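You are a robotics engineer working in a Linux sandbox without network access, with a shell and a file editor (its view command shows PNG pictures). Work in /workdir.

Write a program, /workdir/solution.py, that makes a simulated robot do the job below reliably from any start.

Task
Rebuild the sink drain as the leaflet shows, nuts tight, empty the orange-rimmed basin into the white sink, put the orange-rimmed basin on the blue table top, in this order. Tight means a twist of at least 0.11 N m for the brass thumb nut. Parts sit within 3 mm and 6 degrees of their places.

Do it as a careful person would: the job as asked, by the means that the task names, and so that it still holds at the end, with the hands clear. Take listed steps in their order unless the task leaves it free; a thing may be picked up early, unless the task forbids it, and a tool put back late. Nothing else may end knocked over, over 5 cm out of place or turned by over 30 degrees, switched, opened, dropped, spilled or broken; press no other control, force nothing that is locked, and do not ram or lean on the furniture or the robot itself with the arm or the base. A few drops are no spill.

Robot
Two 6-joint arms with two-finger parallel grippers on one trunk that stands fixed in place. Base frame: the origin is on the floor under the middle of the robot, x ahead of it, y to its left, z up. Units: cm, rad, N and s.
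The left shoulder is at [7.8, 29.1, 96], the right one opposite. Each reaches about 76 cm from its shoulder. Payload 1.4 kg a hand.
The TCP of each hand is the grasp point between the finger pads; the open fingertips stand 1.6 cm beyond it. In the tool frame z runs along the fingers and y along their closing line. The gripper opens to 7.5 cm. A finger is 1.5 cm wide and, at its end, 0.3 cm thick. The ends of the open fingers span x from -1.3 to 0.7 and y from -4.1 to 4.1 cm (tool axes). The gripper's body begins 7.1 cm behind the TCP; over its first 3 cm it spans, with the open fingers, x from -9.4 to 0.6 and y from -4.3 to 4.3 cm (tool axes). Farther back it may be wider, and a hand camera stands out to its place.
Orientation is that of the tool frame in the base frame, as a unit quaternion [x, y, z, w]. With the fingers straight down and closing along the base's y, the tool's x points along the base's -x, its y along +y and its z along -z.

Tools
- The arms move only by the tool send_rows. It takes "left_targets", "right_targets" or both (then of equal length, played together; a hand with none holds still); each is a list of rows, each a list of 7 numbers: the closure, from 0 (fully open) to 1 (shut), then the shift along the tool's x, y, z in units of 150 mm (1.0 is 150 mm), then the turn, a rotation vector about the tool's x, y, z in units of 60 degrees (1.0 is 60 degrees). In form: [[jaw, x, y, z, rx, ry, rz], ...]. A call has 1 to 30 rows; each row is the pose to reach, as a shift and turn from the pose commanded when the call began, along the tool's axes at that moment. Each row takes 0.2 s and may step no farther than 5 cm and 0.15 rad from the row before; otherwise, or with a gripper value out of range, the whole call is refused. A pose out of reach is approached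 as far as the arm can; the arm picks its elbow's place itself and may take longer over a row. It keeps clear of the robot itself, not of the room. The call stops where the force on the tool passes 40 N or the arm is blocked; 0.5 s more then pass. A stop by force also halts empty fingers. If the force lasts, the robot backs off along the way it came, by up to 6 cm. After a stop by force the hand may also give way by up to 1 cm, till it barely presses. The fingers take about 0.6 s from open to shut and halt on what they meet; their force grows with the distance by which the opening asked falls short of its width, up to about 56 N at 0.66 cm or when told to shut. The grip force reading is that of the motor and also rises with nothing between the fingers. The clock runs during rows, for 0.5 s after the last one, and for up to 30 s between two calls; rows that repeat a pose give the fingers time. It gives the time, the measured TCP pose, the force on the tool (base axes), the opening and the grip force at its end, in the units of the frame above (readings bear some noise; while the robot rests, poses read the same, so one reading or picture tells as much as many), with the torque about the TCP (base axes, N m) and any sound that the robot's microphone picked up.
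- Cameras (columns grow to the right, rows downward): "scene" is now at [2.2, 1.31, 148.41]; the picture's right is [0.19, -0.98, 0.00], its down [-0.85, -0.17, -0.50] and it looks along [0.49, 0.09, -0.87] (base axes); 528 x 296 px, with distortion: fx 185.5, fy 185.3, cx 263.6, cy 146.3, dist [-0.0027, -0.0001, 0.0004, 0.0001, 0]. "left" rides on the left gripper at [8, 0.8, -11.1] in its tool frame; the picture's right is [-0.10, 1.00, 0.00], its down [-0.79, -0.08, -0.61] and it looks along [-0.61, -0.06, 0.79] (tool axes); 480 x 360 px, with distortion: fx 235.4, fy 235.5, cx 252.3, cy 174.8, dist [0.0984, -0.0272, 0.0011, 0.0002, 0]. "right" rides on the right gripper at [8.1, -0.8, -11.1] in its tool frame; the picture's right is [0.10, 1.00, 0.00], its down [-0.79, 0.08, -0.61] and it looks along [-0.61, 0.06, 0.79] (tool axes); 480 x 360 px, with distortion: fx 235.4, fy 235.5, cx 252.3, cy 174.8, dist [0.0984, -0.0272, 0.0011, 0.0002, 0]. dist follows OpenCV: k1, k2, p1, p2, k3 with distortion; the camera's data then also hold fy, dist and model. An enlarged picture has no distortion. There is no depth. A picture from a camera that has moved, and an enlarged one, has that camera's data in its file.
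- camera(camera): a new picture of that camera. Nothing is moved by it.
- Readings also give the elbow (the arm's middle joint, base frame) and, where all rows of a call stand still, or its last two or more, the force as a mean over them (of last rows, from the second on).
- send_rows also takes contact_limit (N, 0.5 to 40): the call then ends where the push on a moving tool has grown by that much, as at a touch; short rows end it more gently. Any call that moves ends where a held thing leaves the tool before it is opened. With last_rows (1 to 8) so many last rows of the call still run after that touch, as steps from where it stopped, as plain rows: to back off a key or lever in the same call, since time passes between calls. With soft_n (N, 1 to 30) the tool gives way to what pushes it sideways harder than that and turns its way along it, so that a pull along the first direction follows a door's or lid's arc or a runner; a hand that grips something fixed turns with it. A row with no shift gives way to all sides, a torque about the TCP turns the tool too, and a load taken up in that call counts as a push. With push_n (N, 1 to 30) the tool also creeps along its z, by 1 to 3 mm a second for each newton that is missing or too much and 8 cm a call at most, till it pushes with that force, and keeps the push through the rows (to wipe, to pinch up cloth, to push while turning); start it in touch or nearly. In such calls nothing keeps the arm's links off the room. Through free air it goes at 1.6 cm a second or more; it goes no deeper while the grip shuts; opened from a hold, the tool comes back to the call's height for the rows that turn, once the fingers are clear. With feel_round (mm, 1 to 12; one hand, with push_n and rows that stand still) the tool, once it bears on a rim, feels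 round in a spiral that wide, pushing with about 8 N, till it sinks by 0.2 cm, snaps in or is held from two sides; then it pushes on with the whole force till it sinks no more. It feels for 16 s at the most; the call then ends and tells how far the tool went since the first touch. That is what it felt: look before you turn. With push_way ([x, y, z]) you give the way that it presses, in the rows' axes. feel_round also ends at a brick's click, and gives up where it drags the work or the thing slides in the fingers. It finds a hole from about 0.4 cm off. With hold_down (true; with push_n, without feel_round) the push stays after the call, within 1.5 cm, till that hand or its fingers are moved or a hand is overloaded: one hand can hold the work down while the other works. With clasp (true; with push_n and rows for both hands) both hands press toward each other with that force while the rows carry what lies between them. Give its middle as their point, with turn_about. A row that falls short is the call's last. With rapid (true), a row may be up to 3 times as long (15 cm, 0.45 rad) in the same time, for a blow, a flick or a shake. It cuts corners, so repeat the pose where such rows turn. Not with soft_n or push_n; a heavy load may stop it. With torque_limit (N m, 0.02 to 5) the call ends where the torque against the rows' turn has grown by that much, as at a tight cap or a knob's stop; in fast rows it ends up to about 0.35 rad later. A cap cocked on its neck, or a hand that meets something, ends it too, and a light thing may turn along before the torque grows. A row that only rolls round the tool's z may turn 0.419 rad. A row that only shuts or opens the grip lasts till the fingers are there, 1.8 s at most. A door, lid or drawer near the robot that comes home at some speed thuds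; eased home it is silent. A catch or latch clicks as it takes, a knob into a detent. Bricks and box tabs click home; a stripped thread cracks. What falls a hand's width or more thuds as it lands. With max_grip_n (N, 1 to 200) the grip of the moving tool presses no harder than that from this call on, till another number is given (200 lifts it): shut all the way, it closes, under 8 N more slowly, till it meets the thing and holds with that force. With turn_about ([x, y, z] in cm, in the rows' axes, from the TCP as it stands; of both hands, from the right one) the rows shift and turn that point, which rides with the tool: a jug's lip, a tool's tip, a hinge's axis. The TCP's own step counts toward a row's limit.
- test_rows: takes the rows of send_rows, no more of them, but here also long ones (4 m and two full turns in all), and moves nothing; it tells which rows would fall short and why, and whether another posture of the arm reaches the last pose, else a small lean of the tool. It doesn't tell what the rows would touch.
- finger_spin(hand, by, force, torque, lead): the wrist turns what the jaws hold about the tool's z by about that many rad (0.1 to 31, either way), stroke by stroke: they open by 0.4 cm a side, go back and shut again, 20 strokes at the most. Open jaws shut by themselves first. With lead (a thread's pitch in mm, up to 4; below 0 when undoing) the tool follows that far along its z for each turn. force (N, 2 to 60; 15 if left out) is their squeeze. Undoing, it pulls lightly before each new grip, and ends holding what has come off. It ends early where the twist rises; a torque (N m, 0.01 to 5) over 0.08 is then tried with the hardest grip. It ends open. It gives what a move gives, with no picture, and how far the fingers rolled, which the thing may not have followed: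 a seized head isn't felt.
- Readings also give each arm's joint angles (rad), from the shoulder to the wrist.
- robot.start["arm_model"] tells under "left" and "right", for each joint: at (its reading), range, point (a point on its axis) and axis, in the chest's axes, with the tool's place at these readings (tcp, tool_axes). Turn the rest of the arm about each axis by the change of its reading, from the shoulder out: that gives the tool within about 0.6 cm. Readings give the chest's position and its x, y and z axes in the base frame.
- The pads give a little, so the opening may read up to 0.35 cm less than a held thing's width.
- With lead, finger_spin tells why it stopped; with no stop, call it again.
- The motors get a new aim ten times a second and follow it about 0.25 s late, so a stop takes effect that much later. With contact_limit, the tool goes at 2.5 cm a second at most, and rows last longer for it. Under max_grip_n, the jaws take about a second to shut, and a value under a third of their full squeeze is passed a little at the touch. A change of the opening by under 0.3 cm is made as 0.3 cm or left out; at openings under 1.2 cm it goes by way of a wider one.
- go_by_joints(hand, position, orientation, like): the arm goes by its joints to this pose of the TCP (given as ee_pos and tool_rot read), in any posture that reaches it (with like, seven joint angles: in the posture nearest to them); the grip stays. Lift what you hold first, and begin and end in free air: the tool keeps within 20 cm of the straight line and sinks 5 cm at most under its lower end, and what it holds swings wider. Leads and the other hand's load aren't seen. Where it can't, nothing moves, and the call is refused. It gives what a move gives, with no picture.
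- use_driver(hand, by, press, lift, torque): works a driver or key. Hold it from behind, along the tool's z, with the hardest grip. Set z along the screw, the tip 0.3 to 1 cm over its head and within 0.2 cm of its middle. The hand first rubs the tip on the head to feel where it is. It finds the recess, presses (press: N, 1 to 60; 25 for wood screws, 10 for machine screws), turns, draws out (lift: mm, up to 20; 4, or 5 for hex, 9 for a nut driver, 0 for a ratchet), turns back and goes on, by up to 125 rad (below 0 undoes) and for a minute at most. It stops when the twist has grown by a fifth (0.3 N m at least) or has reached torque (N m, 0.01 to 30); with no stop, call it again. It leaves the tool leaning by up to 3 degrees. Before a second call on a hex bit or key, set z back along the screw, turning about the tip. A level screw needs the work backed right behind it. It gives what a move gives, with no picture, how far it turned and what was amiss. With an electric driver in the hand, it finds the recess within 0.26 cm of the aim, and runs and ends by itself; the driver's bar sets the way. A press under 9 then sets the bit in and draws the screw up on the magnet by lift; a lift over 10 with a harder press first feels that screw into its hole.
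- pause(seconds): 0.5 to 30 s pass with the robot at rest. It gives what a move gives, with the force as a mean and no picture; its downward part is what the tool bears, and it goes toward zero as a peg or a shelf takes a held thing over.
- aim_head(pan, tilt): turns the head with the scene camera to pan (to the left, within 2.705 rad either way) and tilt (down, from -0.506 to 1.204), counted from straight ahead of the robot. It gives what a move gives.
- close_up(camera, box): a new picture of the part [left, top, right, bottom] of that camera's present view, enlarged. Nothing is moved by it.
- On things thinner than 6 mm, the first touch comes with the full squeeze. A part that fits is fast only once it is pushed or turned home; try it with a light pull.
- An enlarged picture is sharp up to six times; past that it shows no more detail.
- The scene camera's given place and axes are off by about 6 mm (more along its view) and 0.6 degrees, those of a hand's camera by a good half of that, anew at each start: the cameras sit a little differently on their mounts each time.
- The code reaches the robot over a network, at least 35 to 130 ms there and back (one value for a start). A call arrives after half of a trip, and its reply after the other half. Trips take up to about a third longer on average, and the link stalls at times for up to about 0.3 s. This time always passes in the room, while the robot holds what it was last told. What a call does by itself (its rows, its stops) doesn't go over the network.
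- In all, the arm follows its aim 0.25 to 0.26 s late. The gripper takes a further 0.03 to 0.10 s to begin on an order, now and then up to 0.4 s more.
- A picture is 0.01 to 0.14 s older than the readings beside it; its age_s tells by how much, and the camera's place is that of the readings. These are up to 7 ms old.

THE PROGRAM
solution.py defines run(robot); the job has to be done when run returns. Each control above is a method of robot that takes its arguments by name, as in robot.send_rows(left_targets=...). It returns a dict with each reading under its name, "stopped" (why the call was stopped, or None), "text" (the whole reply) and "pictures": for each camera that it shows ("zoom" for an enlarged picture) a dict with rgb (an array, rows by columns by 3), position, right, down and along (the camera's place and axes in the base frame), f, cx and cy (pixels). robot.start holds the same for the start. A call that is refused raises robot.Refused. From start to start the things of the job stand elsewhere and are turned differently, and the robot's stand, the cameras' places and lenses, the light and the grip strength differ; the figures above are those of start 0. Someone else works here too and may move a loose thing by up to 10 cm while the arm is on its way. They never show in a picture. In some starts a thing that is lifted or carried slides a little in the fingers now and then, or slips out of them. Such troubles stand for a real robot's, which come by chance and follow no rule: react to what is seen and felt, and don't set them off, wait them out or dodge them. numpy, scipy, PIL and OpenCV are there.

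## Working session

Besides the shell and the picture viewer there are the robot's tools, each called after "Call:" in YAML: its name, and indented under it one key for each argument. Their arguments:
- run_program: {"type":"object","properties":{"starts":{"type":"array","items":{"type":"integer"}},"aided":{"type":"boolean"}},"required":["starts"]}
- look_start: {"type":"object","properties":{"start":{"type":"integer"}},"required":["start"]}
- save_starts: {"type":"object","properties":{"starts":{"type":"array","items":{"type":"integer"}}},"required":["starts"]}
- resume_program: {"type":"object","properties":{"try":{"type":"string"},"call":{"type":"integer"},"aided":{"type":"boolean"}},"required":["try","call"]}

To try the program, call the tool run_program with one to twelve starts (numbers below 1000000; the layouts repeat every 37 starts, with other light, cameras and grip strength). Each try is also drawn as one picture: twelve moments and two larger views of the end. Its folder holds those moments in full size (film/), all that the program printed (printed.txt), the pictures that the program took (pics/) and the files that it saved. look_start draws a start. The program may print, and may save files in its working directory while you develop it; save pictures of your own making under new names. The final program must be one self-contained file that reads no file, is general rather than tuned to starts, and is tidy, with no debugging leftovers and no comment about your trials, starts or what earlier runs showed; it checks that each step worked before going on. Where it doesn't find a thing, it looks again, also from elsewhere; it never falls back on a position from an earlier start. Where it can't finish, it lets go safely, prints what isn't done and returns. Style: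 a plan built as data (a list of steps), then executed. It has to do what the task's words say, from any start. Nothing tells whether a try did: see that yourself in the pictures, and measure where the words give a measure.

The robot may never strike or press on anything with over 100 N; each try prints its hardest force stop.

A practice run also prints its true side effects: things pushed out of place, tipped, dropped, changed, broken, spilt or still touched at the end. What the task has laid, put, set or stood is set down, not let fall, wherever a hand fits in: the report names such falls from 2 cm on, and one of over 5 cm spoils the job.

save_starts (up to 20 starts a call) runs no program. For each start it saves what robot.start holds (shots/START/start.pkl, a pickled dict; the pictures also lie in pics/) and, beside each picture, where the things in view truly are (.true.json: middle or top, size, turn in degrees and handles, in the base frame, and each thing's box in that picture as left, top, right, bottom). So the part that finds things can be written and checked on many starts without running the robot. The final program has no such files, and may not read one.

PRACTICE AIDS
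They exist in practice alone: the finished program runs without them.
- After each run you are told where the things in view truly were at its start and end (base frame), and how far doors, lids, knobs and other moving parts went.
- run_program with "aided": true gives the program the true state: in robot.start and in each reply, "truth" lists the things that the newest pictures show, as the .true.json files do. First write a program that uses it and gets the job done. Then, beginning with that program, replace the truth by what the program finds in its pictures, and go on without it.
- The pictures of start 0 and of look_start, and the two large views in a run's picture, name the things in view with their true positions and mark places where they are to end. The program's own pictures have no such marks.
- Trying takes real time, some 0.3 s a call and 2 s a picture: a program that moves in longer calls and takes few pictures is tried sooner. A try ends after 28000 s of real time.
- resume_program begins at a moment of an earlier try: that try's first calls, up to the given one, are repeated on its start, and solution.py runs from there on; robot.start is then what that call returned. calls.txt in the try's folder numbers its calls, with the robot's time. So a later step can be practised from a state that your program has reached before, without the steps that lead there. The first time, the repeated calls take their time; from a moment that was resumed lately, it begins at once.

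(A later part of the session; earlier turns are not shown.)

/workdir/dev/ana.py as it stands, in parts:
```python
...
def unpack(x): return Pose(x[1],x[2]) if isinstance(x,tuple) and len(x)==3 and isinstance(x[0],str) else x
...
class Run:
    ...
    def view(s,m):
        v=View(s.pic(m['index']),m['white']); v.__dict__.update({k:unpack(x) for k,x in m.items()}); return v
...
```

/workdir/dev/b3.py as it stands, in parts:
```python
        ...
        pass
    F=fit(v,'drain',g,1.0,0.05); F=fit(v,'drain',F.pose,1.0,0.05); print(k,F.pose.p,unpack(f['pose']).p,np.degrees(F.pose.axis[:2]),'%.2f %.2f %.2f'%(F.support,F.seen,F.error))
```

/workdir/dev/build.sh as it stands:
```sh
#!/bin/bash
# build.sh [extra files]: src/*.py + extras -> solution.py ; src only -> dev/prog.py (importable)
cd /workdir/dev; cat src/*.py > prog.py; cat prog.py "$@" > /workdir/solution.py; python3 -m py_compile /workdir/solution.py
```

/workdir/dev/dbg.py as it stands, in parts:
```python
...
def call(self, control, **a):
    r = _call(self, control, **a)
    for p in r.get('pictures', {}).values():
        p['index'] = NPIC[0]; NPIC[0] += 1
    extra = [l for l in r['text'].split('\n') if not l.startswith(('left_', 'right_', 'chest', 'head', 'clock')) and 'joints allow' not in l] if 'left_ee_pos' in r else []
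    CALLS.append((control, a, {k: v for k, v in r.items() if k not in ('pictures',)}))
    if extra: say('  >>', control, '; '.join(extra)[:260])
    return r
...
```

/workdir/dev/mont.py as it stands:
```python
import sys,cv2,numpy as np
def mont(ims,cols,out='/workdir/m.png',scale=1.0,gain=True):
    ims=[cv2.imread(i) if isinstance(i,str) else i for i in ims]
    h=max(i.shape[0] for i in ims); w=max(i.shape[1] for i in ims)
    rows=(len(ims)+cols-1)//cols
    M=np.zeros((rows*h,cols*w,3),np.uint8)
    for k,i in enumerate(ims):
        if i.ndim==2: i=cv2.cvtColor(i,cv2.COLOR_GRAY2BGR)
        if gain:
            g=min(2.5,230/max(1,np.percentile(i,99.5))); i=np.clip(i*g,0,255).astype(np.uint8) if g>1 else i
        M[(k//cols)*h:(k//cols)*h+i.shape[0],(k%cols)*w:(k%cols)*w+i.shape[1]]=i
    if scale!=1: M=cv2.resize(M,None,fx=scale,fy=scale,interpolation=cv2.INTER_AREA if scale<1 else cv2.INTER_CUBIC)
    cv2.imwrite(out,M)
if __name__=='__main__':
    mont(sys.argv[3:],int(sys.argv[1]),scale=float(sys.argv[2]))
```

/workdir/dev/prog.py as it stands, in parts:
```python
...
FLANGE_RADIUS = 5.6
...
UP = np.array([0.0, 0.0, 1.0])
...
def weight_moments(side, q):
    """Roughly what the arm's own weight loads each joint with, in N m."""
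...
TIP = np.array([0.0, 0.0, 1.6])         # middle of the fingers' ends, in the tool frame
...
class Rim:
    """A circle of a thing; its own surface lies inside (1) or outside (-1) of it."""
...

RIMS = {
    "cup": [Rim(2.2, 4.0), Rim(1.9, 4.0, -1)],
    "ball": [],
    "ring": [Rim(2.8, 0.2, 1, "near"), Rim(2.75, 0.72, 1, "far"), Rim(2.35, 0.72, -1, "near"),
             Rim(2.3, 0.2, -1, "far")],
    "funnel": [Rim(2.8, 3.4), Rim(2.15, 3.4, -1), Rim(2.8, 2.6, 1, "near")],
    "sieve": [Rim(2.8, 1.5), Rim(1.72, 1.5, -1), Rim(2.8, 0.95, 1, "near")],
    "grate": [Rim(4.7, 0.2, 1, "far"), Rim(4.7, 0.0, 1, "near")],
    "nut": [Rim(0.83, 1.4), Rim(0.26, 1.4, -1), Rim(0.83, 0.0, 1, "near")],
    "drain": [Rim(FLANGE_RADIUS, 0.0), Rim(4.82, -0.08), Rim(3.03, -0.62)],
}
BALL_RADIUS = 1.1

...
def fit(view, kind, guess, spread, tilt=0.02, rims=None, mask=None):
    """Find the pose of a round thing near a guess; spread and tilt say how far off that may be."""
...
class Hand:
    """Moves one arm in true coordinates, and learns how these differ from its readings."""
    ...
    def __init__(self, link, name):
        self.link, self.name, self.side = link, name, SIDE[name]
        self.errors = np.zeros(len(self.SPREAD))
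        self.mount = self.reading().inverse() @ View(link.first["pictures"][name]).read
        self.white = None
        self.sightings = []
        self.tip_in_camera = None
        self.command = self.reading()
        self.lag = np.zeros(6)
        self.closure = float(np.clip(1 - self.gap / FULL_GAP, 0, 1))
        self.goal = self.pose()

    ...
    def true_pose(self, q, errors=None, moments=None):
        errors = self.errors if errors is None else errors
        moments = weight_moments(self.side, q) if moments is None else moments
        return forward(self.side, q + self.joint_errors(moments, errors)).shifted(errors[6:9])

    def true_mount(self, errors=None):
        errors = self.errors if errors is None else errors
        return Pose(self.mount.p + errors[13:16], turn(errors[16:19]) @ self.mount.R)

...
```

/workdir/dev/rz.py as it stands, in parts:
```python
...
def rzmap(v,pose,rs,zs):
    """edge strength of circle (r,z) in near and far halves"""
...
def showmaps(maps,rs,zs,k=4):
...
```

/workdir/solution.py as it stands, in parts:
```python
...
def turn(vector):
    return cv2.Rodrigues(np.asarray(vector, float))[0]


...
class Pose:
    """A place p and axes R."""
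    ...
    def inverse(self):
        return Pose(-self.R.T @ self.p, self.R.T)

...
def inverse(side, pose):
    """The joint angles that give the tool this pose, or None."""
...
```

```bash
cd /workdir; for s in 1 8; do grep -v "fit#" runs/012_start$s/lines.txt | cut -c1-210; done
```

```text
[5 10s p4] drain [48.05 -6.37 67.  ] [151.37 155.91 158.27]
[5 10s p4] off [ 1.15 -1.37  0.  ]
[29 41s p14] right [-1.28 -0.28  0.48 -1.48 -0.26  4.24] [ 0.45 -1.09  0.58] [0.03 0.01 0.03 0.05] [ 0.25 -0.01 -0.03] [-0.1  -0.25  0.02] [142.63 153.62 157.9 ] [-0.19 -0.01  1.66]
[52 82s p20] left [ 0.3  -0.08 -0.58 -2.82 -0.14 -1.46] [-0.15 -0.68  0.23] [ 0.04 -0.03 -0.15  0.03] [ 0.16 -0.15 -0.01] [ 0.17 -0.12  0.07] [139.86 145.66 150.28] [-0.13  0.2   1.63]
[52 82s p20] CHECK cal call 52
[60 90s p21] cup 0.10 settle 0.22 d [ 0.95  0.54 -1.2 ] [ 0.93 -0.19] 0.79 1.00 0.49
[68 98s p22] cup 0.35 settle 0.05 d [ 1.16 -0.06 -0.97] [ 0.63 -0.68] 0.85 1.00 0.56
[76 105s p23] cup 0.60 settle 0.11 d [ 1.25 -0.54 -0.71] [ 0.27 -0.52] 0.84 1.00 0.50
[83 113s p24] funnel 0.35 settle 0.05 d [-0.07  0.43  0.24] [ 0.31 -0.54] 0.84 1.00 0.32
[91 120s p25] funnel 0.60 settle 0.08 d [0.06 0.49 0.09] [ 0.03 -0.56] 0.82 1.00 0.33
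[99 129s p26] grate 0.10 settle 0.02 d [0.96 0.62 0.06] [ 1.32 -0.1 ] 0.99 0.98 0.21
[101 133s p26]   >> send_rows stops so far: 1; stopped in row 11 (left hand): the arm was blocked; the commanded pose is now the measured one
[102 133s p27] grate 0.35 settle 0.01 d [ 0.21 -0.05  0.48] [-0.03  0.17] 0.10 1.00 0.32
[103 134s p27]   >> send_rows stops so far: 1
[104 136s p27]   >> send_rows stops so far: 1
[105 137s p27]   >> send_rows stops so far: 1
[106 138s p27]   >> send_rows stops so far: 1
[107 139s p27]   >> send_rows stops so far: 1
[108 139s p28] grate 0.60 settle 0.05 d [ 0.57  0.5  -0.07] [ 1.02 -1.14] 0.99 1.00 0.26
[109 140s p28]   >> send_rows stops so far: 1
[110 144s p28]   >> send_rows stops so far: 1
[111 145s p28]   >> send_rows stops so far: 1
[112 146s p28]   >> send_rows stops so far: 1
[113 147s p28]   >> send_rows stops so far: 1
[114 148s p28]   >> send_rows stops so far: 1
[115 149s p28]   >> send_rows stops so far: 1
[116 149s p29] sieve 0.10 settle 0.10 d [-0.16  0.38  0.4 ] [ 0.78 -0.53] 0.83 1.00 0.20
[117 150s p29]   >> send_rows stops so far: 1
[118 152s p29]   >> send_rows stops so far: 1
[119 153s p29]   >> send_rows stops so far: 1
[120 154s p29]   >> send_rows stops so far: 1
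[121 155s p29]   >> send_rows stops so far: 1
[122 156s p29]   >> send_rows stops so far: 1
[123 157s p29]   >> send_rows stops so far: 1
[124 157s p30] sieve 0.35 settle 0.11 d [-0.14  0.45  0.28] [ 0.87 -0.72] 0.81 1.00 0.20
[125 158s p30]   >> send_rows stops so far: 1
[126 160s p30]   >> send_rows stops so far: 1
[127 161s p30]   >> send_rows stops so far: 1
[128 162s p30]   >> send_rows stops so far: 1
[129 163s p30]   >> send_rows stops so far: 1
[130 164s p30]   >> send_rows stops so far: 1
[131 165s p30]   >> send_rows stops so far: 1
[132 165s p31] sieve 0.60 settle 0.15 d [-0.16  0.69  0.15] [ 0.79 -1.02] 0.80 1.00 0.12
[133 166s p31]   >> send_rows stops so far: 1
[134 168s p31]   >> send_rows stops so far: 1
[135 169s p31]   >> send_rows stops so far: 1
[136 170s p31]   >> send_rows stops so far: 1
[137 171s p31]   >> send_rows stops so far: 1
[138 172s p31]   >> send_rows stops so far: 1
[139 173s p31]   >> send_rows stops so far: 1
[140 173s p32] ring 0.10 settle 0.06 d [-0.41  0.34  0.49] [2.82 0.29] 0.59 1.00 0.33
[141 174s p32]   >> send_rows stops so far: 1
[142 176s p32]   >> send_rows stops so far: 1
[143 177s p32]   >> send_rows stops so far: 1
[144 178s p32]   >> send_rows stops so far: 1
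[145 179s p32]   >> send_rows stops so far: 1
[146 180s p32]   >> send_rows stops so far: 1
[147 181s p32]   >> send_rows stops so far: 1
[148 181s p33] ring 0.35 settle 0.16 d [-0.21  0.53  0.24] [-0.81 -0.44] 0.48 1.00 0.18
[149 182s p33]   >> send_rows stops so far: 1
[150 184s p33]   >> send_rows stops so far: 1
[151 185s p33]   >> send_rows stops so far: 1
[152 185s p34] ring 0.60 settle 0.05 d [ 0.06  0.62 -0.11] [-0.2  -0.53] 0.46 1.00 0.45
[153 186s p34]   >> send_rows stops so far: 1
[154 189s p34]   >> send_rows stops so far: 1
[155 190s p34]   >> send_rows stops so far: 1
[156 191s p34]   >> send_rows stops so far: 1
[157 192s p34]   >> send_rows stops so far: 1
[158 193s p34]   >> send_rows stops so far: 1
[159 194s p34]   >> send_rows stops so far: 1
[160 194s p35] nut 0.10 settle 0.18 d [-0.36  0.33  0.55] [ 0.18 -1.21] 0.82 1.00 0.30
[161 195s p35]   >> send_rows stops so far: 1
[162 197s p35]   >> send_rows stops so far: 1
[163 198s p35]   >> send_rows stops so far: 1
[164 199s p35]   >> send_rows stops so far: 1
[165 200s p35]   >> send_rows stops so far: 1
[166 201s p35]   >> send_rows stops so far: 1
[167 201s p36] nut 0.35 settle 0.06 d [-0.23  0.5   0.29] [-0.54 -0.44] 0.82 1.00 0.38
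[168 202s p36]   >> send_rows stops so far: 1
[169 204s p36]   >> send_rows stops so far: 1
[170 204s p36]   >> send_rows stops so far: 1
[171 206s p36]   >> send_rows stops so far: 1
[172 206s p36]   >> send_rows stops so far: 1
[173 207s p36]   >> send_rows stops so far: 1
[174 208s p36]   >> send_rows stops so far: 1
[175 208s p37] nut 0.60 settle 0.08 d [-0.05  0.68  0.07] [-0.72 -0.77] 0.84 1.00 0.37
[176 210s p37]   >> send_rows stops so far: 1
[177 212s p37]   >> send_rows stops so far: 1
[178 213s p37]   >> send_rows stops so far: 1
[179 214s p37]   >> send_rows stops so far: 1
[180 214s p38] ball 0.10 settle 0.05 d [ 0.19  0.61 -0.4 ] [0.02 0.06] 0.81 1.00 0.31
[181 215s p38]   >> send_rows stops so far: 1
[182 217s p38]   >> send_rows stops so far: 1
[183 218s p38]   >> send_rows stops so far: 1
[184 219s p38]   >> send_rows stops so far: 1
[185 219s p39] ball 0.35 settle 0.03 d [ 0.52  0.58 -0.39] [0.05 0.06] 0.94 1.00 0.20
[186 220s p39]   >> send_rows stops so far: 1
[187 222s p39]   >> send_rows stops so far: 1
[188 223s p39]   >> send_rows stops so far: 1
[189 224s p39]   >> send_rows stops so far: 1
[190 225s p39]   >> send_rows stops so far: 1
[191 226s p39]   >> send_rows stops so far: 1
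[192 226s p40] ball 0.60 settle 0.06 d [ 0.73  0.41 -0.45] [0.08 0.04] 0.69 1.00 0.40
[193 227s p40]   >> send_rows stops so far: 1
[194 232s p40]   >> send_rows stops so far: 1
[195 234s p40]   >> send_rows stops so far: 1
[196 235s p40]   >> send_rows stops so far: 1
[197 236s p40]   >> send_rows stops so far: 1
[198 236s p40]   >> send_rows stops so far: 1
[199 238s p40]   >> send_rows stops so far: 1
[200 238s p41] drain 0.30 settle 0.17 d [ 0.01  0.11 -0.02] [0.19 0.08] 0.71 1.00 0.30
[201 238s p41]   >> send_rows stops so far: 1
[202 241s p41]   >> send_rows stops so far: 1
[203 241s p41]   >> send_rows stops so far: 1
[204 242s p41]   >> send_rows stops so far: 1
[205 243s p41]   >> send_rows stops so far: 1
[206 244s p41]   >> send_rows stops so far: 1
[207 245s p41]   >> send_rows stops so far: 1
[208 245s p42] drain 0.35 settle 0.10 d [ 0.02  0.05 -0.  ] [0.11 0.18] 0.79 1.00 0.39
[209 246s p42]   >> send_rows stops so far: 1
[210 249s p42]   >> send_rows stops so far: 1
[211 250s p42]   >> send_rows stops so far: 1
[212 250s p42]   >> send_rows stops so far: 1
[213 252s p42]   >> send_rows stops so far: 1
[214 252s p42]   >> send_rows stops so far: 1
[215 253s p42]   >> send_rows stops so far: 1
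[216 253s p43] drain 0.50 settle 0.10 d [ 0.09 -0.07 -0.03] [-0.17  0.19] 0.87 1.00 0.29
[217 254s p43]   >> send_rows stops so far: 1
[218 257s p43]   >> send_rows stops so far: 1
[219 258s p43]   >> send_rows stops so far: 1
[220 259s p43]   >> send_rows stops so far: 1
[221 260s p43]   >> send_rows stops so far: 1
[222 260s p43]   >> send_rows stops so far: 1
[223 262s p43]   >> send_rows stops so far: 1
[224 262s p44] drain 0.50 settle 0.05 d [-0.01 -0.04 -0.02] [-0.1   0.01] 0.78 1.00 0.32
[5 12s p4] drain [41.12  0.38 67.  ] [144.77 145.19 141.21]
[5 12s p4] off [-0.78  0.38  0.  ]
[29 44s p14] right [ 0.56 -0.27  0.42 -0.66  1.27  1.07] [-0.58  0.27  0.58] [0.03 0.02 0.01 0.07] [ 0.4  -0.25 -0.26] [-0.06 -0.23  0.03] [151.38 149.57 146.11] [-0.35  0.24  1.89]
[51 83s p20] left [-0.67  0.07  0.93  2.45 -2.08  0.81] [0.8  0.99 0.42] [0.02 0.02 0.05 0.04] [ 0.56  0.28 -0.25] [ 0.21 -0.25  0.06] [134.73 136.92 136.49] [-0.5  -0.22  1.89]
[51 83s p20] CHECK cal call 51
[58 92s p21] cup 0.10 settle 0.05 d [ 0.53  0.8  -1.26] [ 0.61 -0.2 ] 0.78 1.00 0.43
[66 100s p22] cup 0.35 settle 0.09 d [ 0.8   0.35 -0.85] [ 1.14 -0.71] 0.81 1.00 0.56
[71 105s p23] cup 0.60 settle 0.04 d [ 0.96 -0.03 -0.57] [ 0.61 -0.91] 0.82 1.00 0.55
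[79 115s p24] funnel 0.10 settle 0.21 d [-0.4   0.2   0.35] [ 0.26 -0.55] 0.83 1.00 0.28
[87 123s p25] funnel 0.35 settle 0.12 d [-0.42  0.42  0.24] [ 0.2  -0.62] 0.84 1.00 0.28
[95 131s p26] funnel 0.60 settle 0.17 d [-0.27  0.66  0.09] [ 0.02 -0.64] 0.82 1.00 0.24
[103 143s p27] grate 0.10 settle 0.09 d [-0.48  0.49  0.09] [ 1.32 -0.33] 0.98 0.96 0.21
[109 149s p28] grate 0.35 settle 0.03 d [-0.29  0.53  0.15] [ 1.49 -0.85] 0.98 1.00 0.29
[116 156s p29] grate 0.60 settle 0.02 d [-0.15  0.54  0.16] [ 1.48 -1.34] 0.98 1.00 0.29
[124 165s p30] sieve 0.10 settle 0.10 d [-0.81  0.18  0.72] [ 1.05 -1.05] 0.81 1.00 0.23
[127 169s p30]   >> send_rows left hand out of reach, approached as far as the arm can: row 2 (row 2: the arm would meet the robot's body; short by 1.3 cm and 0.0 rad)
[128 169s p31] sieve 0.35 settle 0.01 d [0. 0. 0.] [0. 0.] 0.00 0.00 inf
[130 172s p31]   >> send_rows left hand out of reach, approached as far as the arm can: row 4 (row 4: the arm would meet the robot's body; short by 0.1 cm and 0.087 rad)
[131 172s p32] sieve 0.60 settle 0.01 d [0. 0. 0.] [0. 0.] 0.00 0.00 inf
[138 180s p33] ring 0.10 settle 0.02 d [-0.57  0.27  0.7 ] [-0.03 -0.7 ] 0.55 1.00 0.17
[141 184s p33]   >> send_rows left hand out of reach, approached as far as the arm can: row 2 (row 2: the arm would meet the robot's body; short by 2.0 cm and 0.0 rad)
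[142 184s p34] ring 0.35 settle 0.01 d [-0.29  0.42  0.53] [-0.55 -0.79] 0.33 1.00 0.24
[150 194s p35] nut 0.10 settle 0.18 d [-0.63  0.25  0.58] [-0.64 -0.39] 0.83 1.00 0.31
[157 201s p36] nut 0.35 settle 0.03 d [-0.6   0.39  0.43] [-0.51 -0.07] 0.82 1.00 0.45
[165 209s p37] nut 0.60 settle 0.06 d [-0.26  0.63  0.15] [-0.62  0.23] 0.84 1.00 0.33
[173 219s p38] ball 0.10 settle 0.05 d [ 0.11  0.24 -0.36] [0.01 0.02] 0.88 1.00 0.37
[178 224s p39] ball 0.35 settle 0.03 d [ 0.27  0.07 -0.21] [0.03 0.01] 0.94 1.00 0.25
[186 232s p40] ball 0.60 settle 0.07 d [ 0.33 -0.07 -0.1 ] [ 0.03 -0.01] 0.77 1.00 0.30
[193 241s p41] drain 0.30 settle 0.04 d [-0.08  0.12  0.01] [ 0.07 -0.02] 0.81 1.00 0.28
[198 247s p42] drain 0.35 settle 0.03 d [ 0.04  0.07 -0.01] [0.05 0.12] 0.81 1.00 0.30
[206 256s p43] drain 0.50 settle 0.13 d [ 0.08 -0.11 -0.05] [-0.18  0.06] 0.79 1.00 0.35
[214 264s p44] drain 0.50 settle 0.11 d [0.01 0.03 0.03] [-0.05  0.01] 0.81 1.00 0.33
```

```bash
cd /workdir/dev; sed -i "s/and 'joints allow' not in l\]/and 'joints allow' not in l and not (l.startswith('stops so far') and ';' not in l)]/" dbg.py; ls -l --time-style=full-iso ../runs/012_start*/{solution.py,log.pkl,film.png} | cut -c30-; cat > b4.py <<'EOF'
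from ana import *
R=Run('12.1')
for k in (98,99,100,101):
    c=R.calls[k]; r=c[2]
    if c[0]=='send_rows': print(k+1,len(c[1]['left_targets']),r['left_ee_pos'],r['left_joint angles'],r['left_force'],r['stopped'],r['text'].split('\n')[-2:])
r0=R.calls[99][2]; P=Pose(r0['left_ee_pos'],Rotation.from_quat(r0['left_tool_rot']).as_matrix())
for row in R.calls[100][1]['left_targets']:
    Q=P@Pose(np.array(row[1:4])*15,turn(np.array(row[4:])*np.pi/3)); print(Q.p,inverse('left' and 1,Q))
EOF
python3 b4.py;  python3 ana.py 12.1 "21:41" 5 0.7
```

```text
720 1970-01-01 00:00:00.000000000 +0000 ../runs/012_start1/film.png
240 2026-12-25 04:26:20.183827763 +0000 ../runs/012_start1/log.pkl
256 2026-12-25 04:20:40.316026308 +0000 ../runs/012_start1/solution.py
683 1970-01-01 00:00:00.000000000 +0000 ../runs/012_start8/film.png
580 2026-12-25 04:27:12.807825399 +0000 ../runs/012_start8/log.pkl
256 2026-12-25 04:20:41.557471647 +0000 ../runs/012_start8/solution.py
100 2 [54.66, 36.17, 81.18] [-0.154, 1.297, 0.0, 0.426, 1.403, 1.614, 0.49] [4.3, -1.0, 0.3] None ['chest axes: [[1.0, 0.0, 0.0], [0.0, 1.0, 0.0], [0.0, 0.0, 1.0]]', 'head pan, tilt: [0.15, 0.998]']
101 11 [53.1, 36.3, 79.7] [-0.133, 0.874, 0.0, 1.295, 0.723, 1.576, 0.021] [-3.2, -0.3, -1.2] stopped in row 11 (left hand): the arm was blocked; the commanded pose is now the measured one ['stops so far: 1', 'stopped in row 11 (left hand): the arm was blocked; the commanded pose is now the measured one']
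[54.91 36.2  81.15] [-0.15  1.26  0.5   1.34  1.61  0.45]
[55.11 36.23 81.12] [-0.15  1.22  0.57  1.28  1.61  0.41]
[55.25 36.25 81.08] [-0.15  1.19  0.65  1.22  1.6   0.36]
[55.33 36.27 81.04] [-0.15  1.15  0.72  1.16  1.6   0.32]
[55.35 36.28 80.99] [-0.14  1.11  0.79  1.11  1.59  0.28]
[55.31 36.28 80.95] [-0.14  1.07  0.87  1.05  1.59  0.23]
[55.22 36.28 80.9 ] [-0.14  1.03  0.94  0.99  1.58  0.19]
[55.06 36.27 80.85] [-0.14  1.    1.02  0.93  1.58  0.15]
[54.85 36.26 80.8 ] [-0.14  0.96  1.09  0.87  1.57  0.1 ]
[54.59 36.24 80.75] [-0.13  0.92  1.17  0.81  1.57  0.06]
[54.27 36.21 80.7 ] [-0.13  0.88  1.24  0.75  1.57  0.02]
```

View /workdir/m.png

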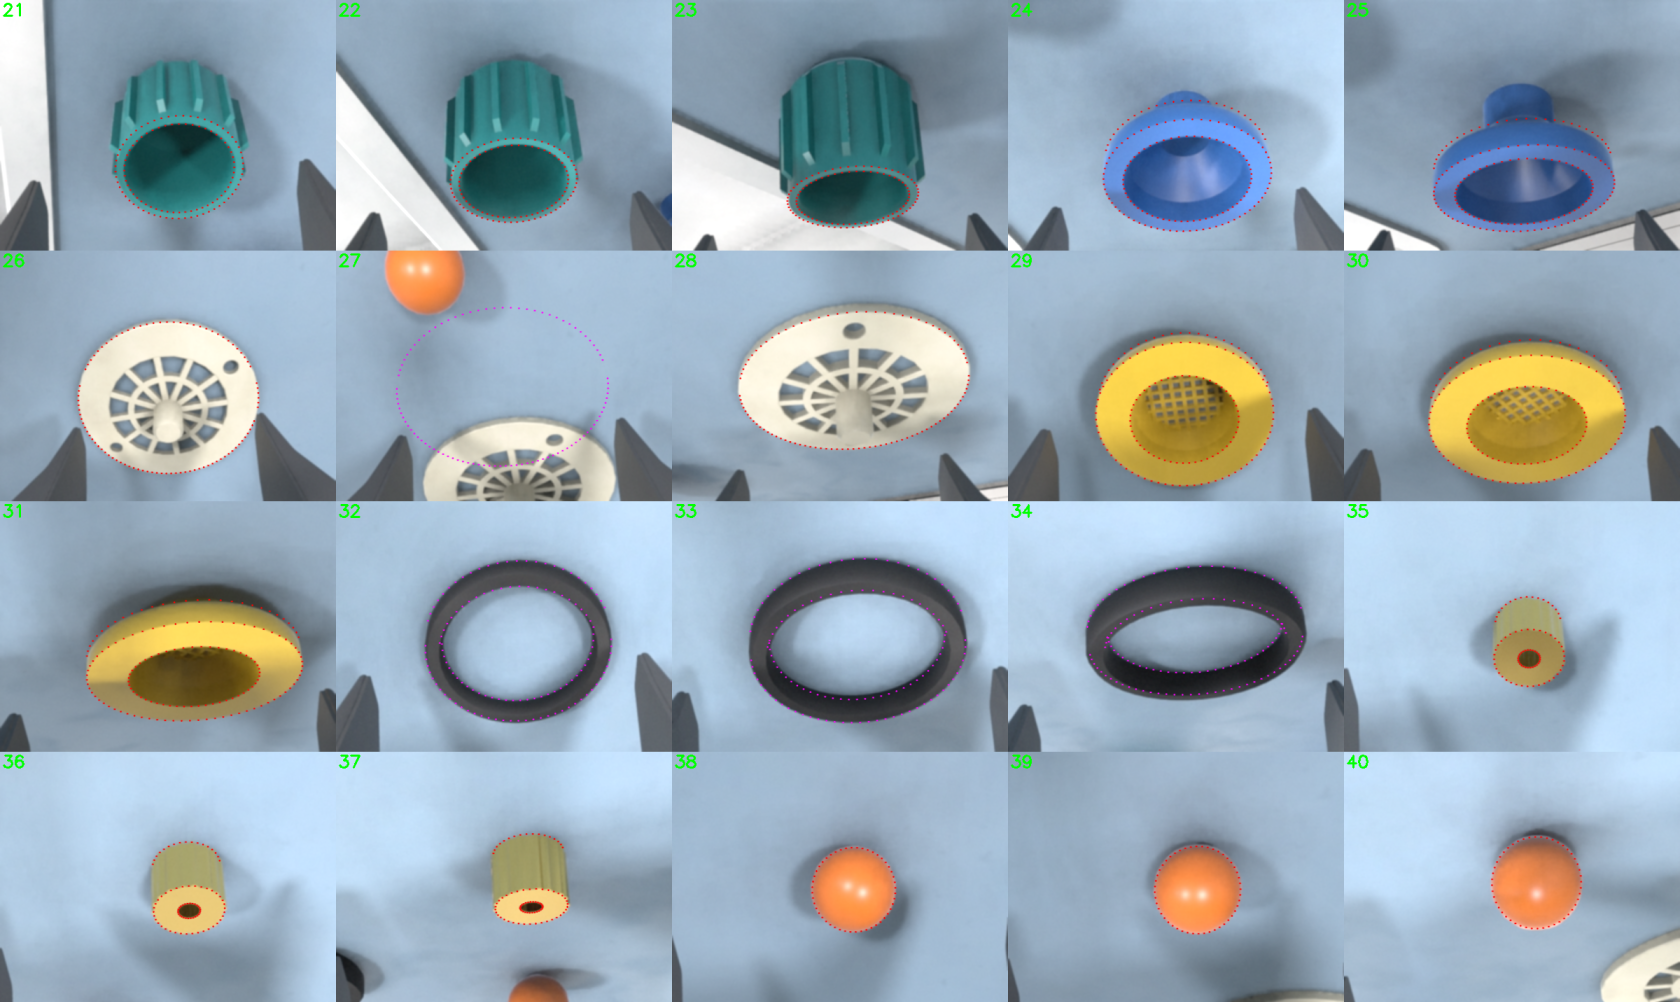

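```bash
cd /workdir/dev; cat > b5.py <<'EOF'
from rz import *
RS=[Run('12.1'),Run('12.8')]
prim={'cup':[Rim(2.2,4.0),Rim(1.85,4.0,-1)],'funnel':[Rim(2.8,3.4),Rim(2.15,3.4,-1)],'sieve':[Rim(2.8,1.5),Rim(1.72,1.5,-1)],'nut':[Rim(.85,1.4),Rim(.26,1.4,-1)],'grate':[Rim(4.7,.2)],'ring':[Rim(2.8,0.2,1,'near'),Rim(2.75,.72,1,'far'),Rim(2.35,.72,-1,'near'),Rim(2.3,.2,-1,'far')]}
ims=[]
for kind,(r0,r1,z0,z1) in {'cup':(1.5,2.8,-.3,4.4),'funnel':(.8,3.1,-.3,3.8),'sieve':(1.4,3.1,-.3,1.9),'nut':(.1,1.1,-.3,1.8),'grate':(2.5,5,-.4,.8),'ring':(2,3.1,-.3,1.2)}.items():
    rs=np.linspace(r0,r1,70); zs=np.linspace(z0,z1,100); S=0;n=0
    for R in RS:
        for f in R.fits:
            if f['kind']==kind and f['support']>.3:
                v=R.view(f['view']); P=unpack(f['pose']); F=fit(v,kind,Pose(P.p),0.3,0.01,prim[kind]); S=S+np.array(rzmap(v,F.pose,rs,zs)); n+=1
    print(kind); ims+=showmaps(S/n,rs,zs)
mont(ims,6,scale=1,gain=False)
EOF
python3 b5.py
```

```text
cup
[(1.91, 4.02, 0.99), (1.86, 3.97, 0.98), (2.1, -0.11, 0.86), (2.22, 0.08, 0.86), (2.29, 0.17, 0.85), (2.18, 4.02, 0.79), (2.48, 1.36, 0.62), (2.48, 1.88, 0.62), (2.48, 2.36, 0.62), (2.48, 3.31, 0.62)]
[(2.18, 4.02, 0.99), (1.93, 3.97, 0.97), (2.37, 3.45, 0.69), (2.46, 3.21, 0.68), (1.88, 3.69, 0.64), (2.54, 2.12, 0.61), (2.42, 2.41, 0.6), (2.5, 2.41, 0.59), (2.61, 2.45, 0.59), (2.44, 2.12, 0.58)]
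funnel
[(2.13, 3.39, 1.0), (2.8, 3.39, 0.93), (2.8, 2.72, 0.89), (1.17, 0.11, 0.82), (0.8, 0.98, 0.64), (2.8, 3.05, 0.63), (2.8, 3.18, 0.63), (1.07, 2.23, 0.62), (0.93, 2.1, 0.61), (0.8, 2.02, 0.6)]
[(2.13, 3.39, 1.0), (2.83, 3.39, 0.99), (1.97, 2.64, 0.93), (0.93, 1.23, 0.69), (1.23, -0.01, 0.59), (1.27, 0.86, 0.57), (0.9, 0.36, 0.54), (1.43, -0.22, 0.53), (1.17, 0.45, 0.53), (1.63, 0.57, 0.52)]
sieve
[(1.72, 1.5, 1.0), (2.8, 1.5, 1.0), (2.78, 1.01, 0.99), (1.42, 1.3, 0.71), (2.41, 0.26, 0.7), (2.48, 0.39, 0.7), (1.45, 1.61, 0.63), (1.4, 1.54, 0.62)]
[(1.72, 1.5, 1.0), (2.78, 1.5, 1.0), (1.4, -0.17, 0.69), (1.4, -0.03, 0.66), (1.62, 0.94, 0.63)]
nut
[(0.26, 1.42, 1.0), (0.85, 0.06, 0.95), (0.84, 1.4, 0.94), (0.1, 1.52, 0.71), (0.14, 1.55, 0.7), (0.1, 1.8, 0.6), (0.88, 1.16, 0.47), (0.9, 0.48, 0.46), (0.9, 0.57, 0.46), (0.9, 0.72, 0.46)]
[(0.24, 1.42, 1.0), (0.85, 1.4, 0.99), (0.23, 1.21, 0.7), (0.1, 1.25, 0.7), (0.17, 1.25, 0.69), (0.1, 1.35, 0.61), (0.11, 0.91, 0.58), (0.91, 0.46, 0.57), (0.9, 0.8, 0.49), (0.88, -0.13, 0.48)]
grate
[(4.71, 0.21, 1.0), (4.71, -0.08, 0.95), (4.75, -0.04, 0.95), (3.08, 0.16, 0.91), (3.15, 0.29, 0.89), (3.08, 0.51, 0.7), (3.12, 0.57, 0.69), (2.9, 0.8, 0.61), (2.9, -0.16, 0.6), (2.57, 0.8, 0.59)]
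[(4.71, 0.19, 0.99), (4.64, 0.24, 0.99), (3.15, 0.12, 0.87), (2.93, 0.38, 0.83), (3.3, -0.38, 0.78), (3.26, -0.34, 0.78), (3.22, -0.29, 0.78), (3.12, -0.16, 0.78), (3.04, -0.02, 0.74), (2.97, 0.04, 0.72)]
ring
[(2.8, 0.2, 0.93), (2.8, 0.25, 0.93), (2.37, 0.87, 0.89), (2.22, 0.61, 0.81), (2.27, 0.7, 0.81), (2.77, 0.96, 0.74), (2.83, 0.53, 0.69), (2.83, 0.64, 0.69), (2.73, 0.87, 0.69), (2.8, 0.81, 0.68)]
[(2.29, 0.11, 0.98), (2.78, 0.68, 0.93), (2.37, 0.73, 0.78), (2.13, 0.99, 0.71), (2.02, 1.08, 0.7), (2.03, 0.81, 0.68), (2.08, 0.81, 0.68), (2.0, 0.97, 0.68), (2.97, -0.21, 0.67), (2.45, 0.44, 0.67)]
```

View /workdir/m.png

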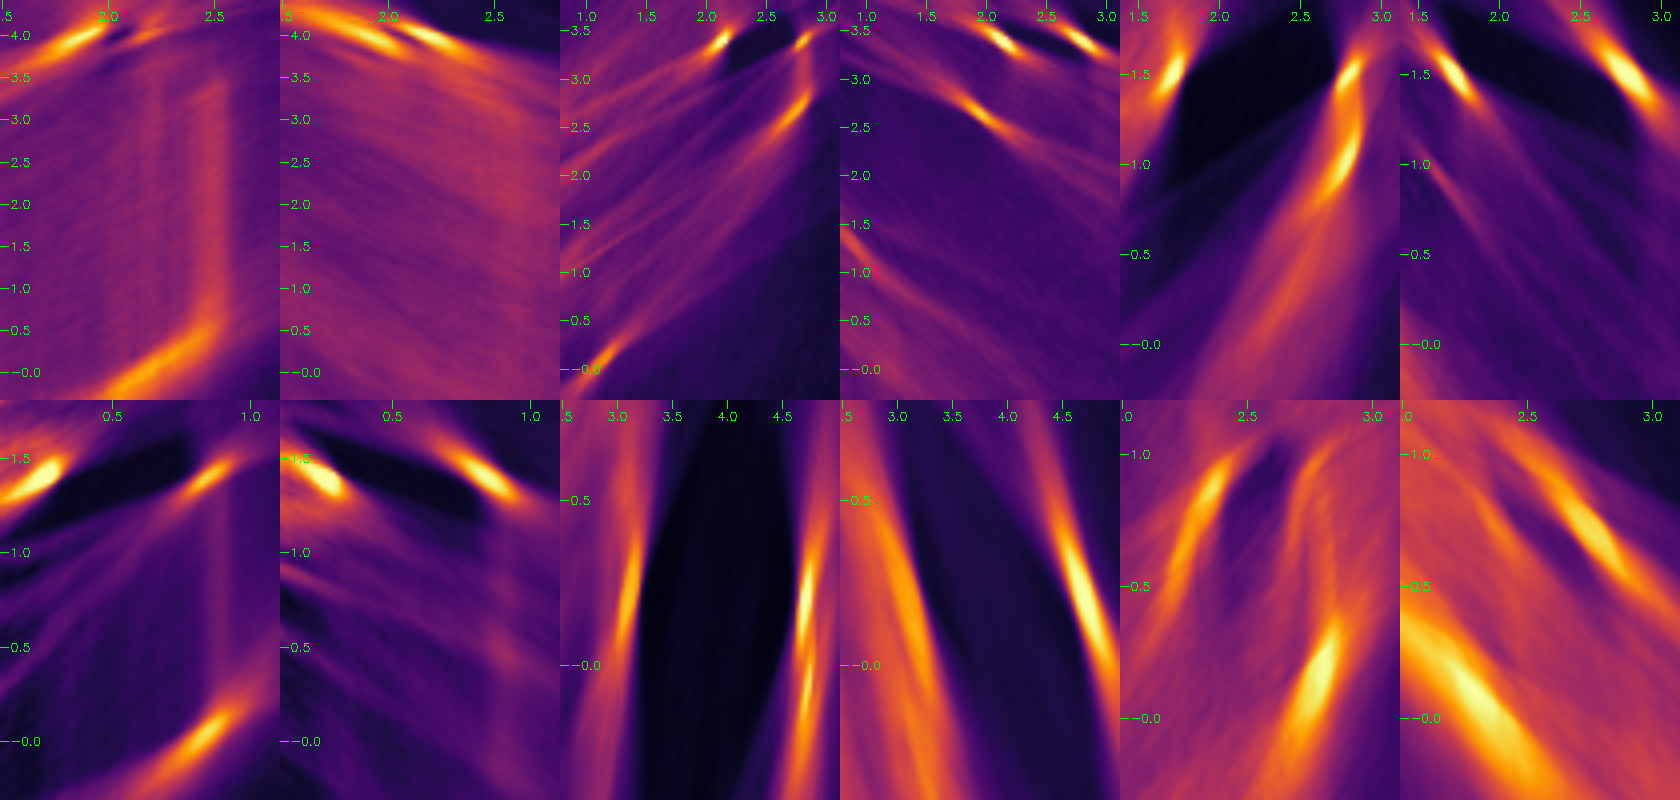

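```bash
cd /workdir/dev; python3 - <<'EOF'
p='src/b_vision.py'; s=open(p).read()
a=s.index('RIMS = {'); b=s.index('BALL_RADIUS =')
s=s[:a]+'''RIMS = {
    "cup": [Rim(1.96, 4.0), Rim(1.71, 4.0, -1)],
    "ball": [],
    "ring": [Rim(2.79, 0.14, 1, "near"), Rim(2.78, 0.66, 1, "far"), Rim(2.34, 0.76, -1, "near"),
             Rim(2.3, 0.04, -1, "far")],
    "funnel": [Rim(2.8, 3.4), Rim(2.13, 3.4, -1), Rim(2.8, 2.72, 1, "near")],
    "sieve": [Rim(2.8, 1.5), Rim(1.72, 1.5, -1), Rim(2.79, 1.0, 1, "near")],
    "grate": [Rim(4.7, 0.3), Rim(4.7, 0.02, 1, "near")],
    "nut": [Rim(0.845, 1.4), Rim(0.25, 1.4, -1), Rim(0.85, 0.05, 1, "near")],
    "drain": [Rim(FLANGE_RADIUS, 0.0), Rim(4.82, -0.08), Rim(3.03, -0.62)],
}
'''+s[b:]
open(p,'w').write(s)
EOF
./build.sh; cat > b6.py <<'EOF'
from ana import *
import prog
class Lk: pass
kinds=['drain','cup','funnel','sieve','grate','ring','nut','ball']
D=[]
for name in ('12.1','12.8'):
    R=Run(name); T={}
    for t in R.calls[3][2]['truth']:
        n=t['name'].split()[-1]; T.setdefault(n,np.array(t.get('centre',t.get('top'))))
    T['drain']=T['top']-[11,0,7]
    hs=R.check['cal']['site'][3]['left'][3]; h=object.__new__(Hand); h.side=1; h.errors=hs['errors']; h.mount=Pose(hs['mount'][3]['p'],hs['mount'][3]['R']); h.tip=hs['tip_in_camera']
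    obs=[];last=None
    for f in R.fits:
        m=f['view']
        if m['index']<15 or m['index']==last or f['support']<.3: continue
        last=m['index']; v=R.view(m); F=fit(v,f['kind'],unpack(f['pose']),1.0,0.03); F=fit(v,f['kind'],F.pose,1.0,0.03)
        k=f['kind']; foot=np.r_[T[k][:2],67 if k=='drain' else 74]
        top={'cup':4,'funnel':3.4,'sieve':1.5,'grate':.3,'ring':.4,'nut':1.4,'ball':1.1,'drain':0}[k]
        seen=v.camera.inverse()@F.pose
        obs.append((k,v.joints,weight_moments(1,v.joints),seen([0,0,top]),seen.axis,foot+top*UP,F))
    D.append((h,obs))
def res(x,pr=False):
    out=[]
    for j,(h,obs) in enumerate(D):
        e=x[8+19*j:8+19*(j+1)]; out.append(e); e=e*Hand.SPREAD; M=h.true_mount(e); out.append((M(h.tip)-TIP)/0.15)
        for k,q,mo,p,ax,foot,F in obs:
            C=h.true_pose(q,e,mo)@M; d=C(p*(1+x[kinds.index(k)]))-foot; a=(C.R@ax)[:2]
            out+= [d/0.08, a/(0.006 if k=='drain' else 0.012) if k!='ball' else a*0]
            if pr: print(j,k,d,np.degrees(a),'%.2f %.2f'%(F.support,F.error))
        if pr: print(np.degrees(e[:6]),e[6:9],np.degrees(e[9:13]),e[13:16],np.degrees(e[16:]),M(h.tip))
    return np.concatenate(out)
F=least_squares(res,np.zeros(8+38),loss='soft_l1'); res(F.x,True); print(dict(zip(kinds,(1+F.x[:8]).round(3))))
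EOF
python3 b6.py
```

```text
0 drain [-0.09  0.01 -0.01] [0.24 0.19] 0.95 0.22
0 drain [ 0.06 -0.16  0.06] [ 0.32 -0.15] 0.84 0.32
0 drain [0.1  0.   0.01] [0.39 0.21] 0.95 0.27
0 drain [-0.13 -0.12 -0.01] [0.17 0.05] 0.76 0.28
0 cup [0.09 0.07 0.07] [ 1.08 -0.18] 0.92 0.41
0 cup [-0.02 -0.01  0.  ] [ 0.37 -0.32] 0.99 0.39
0 cup [ 0.03 -0.01 -0.02] [ 0.13 -0.08] 0.99 0.36
0 funnel [ 0.01  0.07 -0.03] [ 0.5  -0.42] 0.88 0.12
0 funnel [-0.03  0.03 -0.1 ] [ 0.22 -0.25] 0.88 0.13
0 grate [0.86 0.2  0.01] [ 0.8  -0.41] 0.86 0.18
0 grate [ 0.01  0.09 -0.13] [ 0.14 -0.5 ] 0.94 0.26
0 sieve [-0.03  0.04  0.06] [ 0.74 -0.55] 0.84 0.20
0 sieve [ 0.05 -0.03  0.01] [ 0.62 -0.69] 0.88 0.23
0 sieve [ 0.07 -0.   -0.  ] [ 0.4  -0.84] 0.90 0.15
0 ring [-0.06  0.05  0.04] [ 0.15 -0.56] 0.93 0.37
0 ring [0.01 0.03 0.  ] [-0.59 -0.28] 0.90 0.37
0 ring [0.02 0.04 0.01] [-0.92  0.23] 0.61 0.31
0 nut [-0.12 -0.03  0.15] [-0.21 -1.25] 0.79 0.32
0 nut [-0.05 -0.03  0.02] [-0.5 -0.9] 0.82 0.27
0 nut [ 0.06 -0.04 -0.07] [-0.54 -0.63] 0.93 0.22
0 ball [-0.14  0.01  0.08] [-0.08  0.1 ] 0.77 0.22
0 ball [-0.07  0.08  0.02] [-0.16  0.23] 0.94 0.24
0 ball [ 0.06  0.02 -0.14] [-0.16  0.36] 0.67 0.37
0 drain [ 0.1  -0.09 -0.04] [ 0.42 -0.11] 0.71 0.31
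0 drain [-0.01 -0.05 -0.01] [0.4 0.2] 0.78 0.39
0 drain [-0.02 -0.07 -0.02] [0.25 0.34] 0.87 0.30
0 drain [-0.09 -0.11 -0.02] [0.19 0.06] 0.78 0.32
[-0.15 -1.94  0.24 -2.72 -0.37 -1.19] [-1.11  0.18 -0.02] [ 0.12  0.01  0.15 -0.22] [ 0.26 -0.33 -0.08] [ 0.04 -0.34  0.1 ] [ 0.05 -0.15  1.5 ]
1 drain [-0.03 -0.04  0.02] [0.37 0.21] 0.93 0.16
1 drain [-0.  -0.1  0. ] [0.46 0.01] 0.88 0.29
1 drain [0.06 0.08 0.  ] [0.1  0.35] 0.93 0.29
1 drain [-0.08 -0.08  0.03] [0.14 0.17] 0.75 0.30
1 cup [-0.02  0.03 -0.  ] [ 0.98 -0.18] 0.93 0.47
1 cup [-0.02  0.   -0.02] [ 0.43 -0.56] 0.94 0.47
1 cup [-0.01  0.03 -0.02] [-0.01 -0.57] 0.96 0.39
1 funnel [ 0.13 -0.1   0.03] [ 0.44 -0.39] 0.87 0.19
1 funnel [-0.02  0.   -0.03] [ 0.32 -0.4 ] 0.87 0.17
1 funnel [-0.02  0.11 -0.07] [-0.01 -0.32] 0.89 0.14
1 grate [-0.05 -0.01  0.01] [ 0.8  -0.79] 0.92 0.22
1 grate [-0.01 -0.03  0.03] [ 0.37 -1.04] 0.97 0.23
1 grate [-0.01 -0.05  0.04] [ 0.06 -1.1 ] 0.97 0.28
1 sieve [-0.03  0.04  0.07] [ 0.77 -1.05] 0.83 0.24
1 ring [-0.01  0.07  0.05] [-0.05 -0.5 ] 0.90 0.30
1 ring [ 0.22  0.05 -0.1 ] [-0.19  0.14] 0.57 0.39
1 nut [ 0.01  0.04 -0.01] [-0.41 -0.35] 0.83 0.53
1 nut [-0.   -0.05 -0.05] [-0.34 -0.16] 0.87 0.39
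1 nut [ 0.05  0.07 -0.07] [-0.05  0.2 ] 0.94 0.29
1 ball [ 0.01  0.01 -0.03] [0.05 0.26] 0.88 0.33
1 ball [0.02 0.   0.  ] [-0.11  0.34] 0.92 0.28
1 ball [ 0.03 -0.02  0.02] [-0.21  0.42] 0.71 0.21
1 drain [0.04 0.01 0.02] [0.44 0.  ] 0.81 0.31
1 drain [0.02 0.01 0.  ] [0.29 0.24] 0.81 0.29
1 drain [-0.05 -0.08 -0.02] [0.03 0.34] 0.80 0.32
1 drain [-0.02 -0.02  0.04] [0.17 0.15] 0.81 0.31
[-0.64 -1.91  2.35  2.59 -2.59  0.95] [2.14 0.66 0.11] [ 0.11 -0.06  0.14 -0.07] [ 0.58 -0.03 -0.2 ] [-0.08 -0.32  0.06] [ 0.   -0.24  1.64]
{'drain': np.float64(1.001), 'cup': np.float64(1.028), 'funnel': np.float64(1.029), 'sieve': np.float64(1.04), 'grate': np.float64(1.0), 'ring': np.float64(1.043), 'nut': np.float64(1.045), 'ball': np.float64(0.977)}
```

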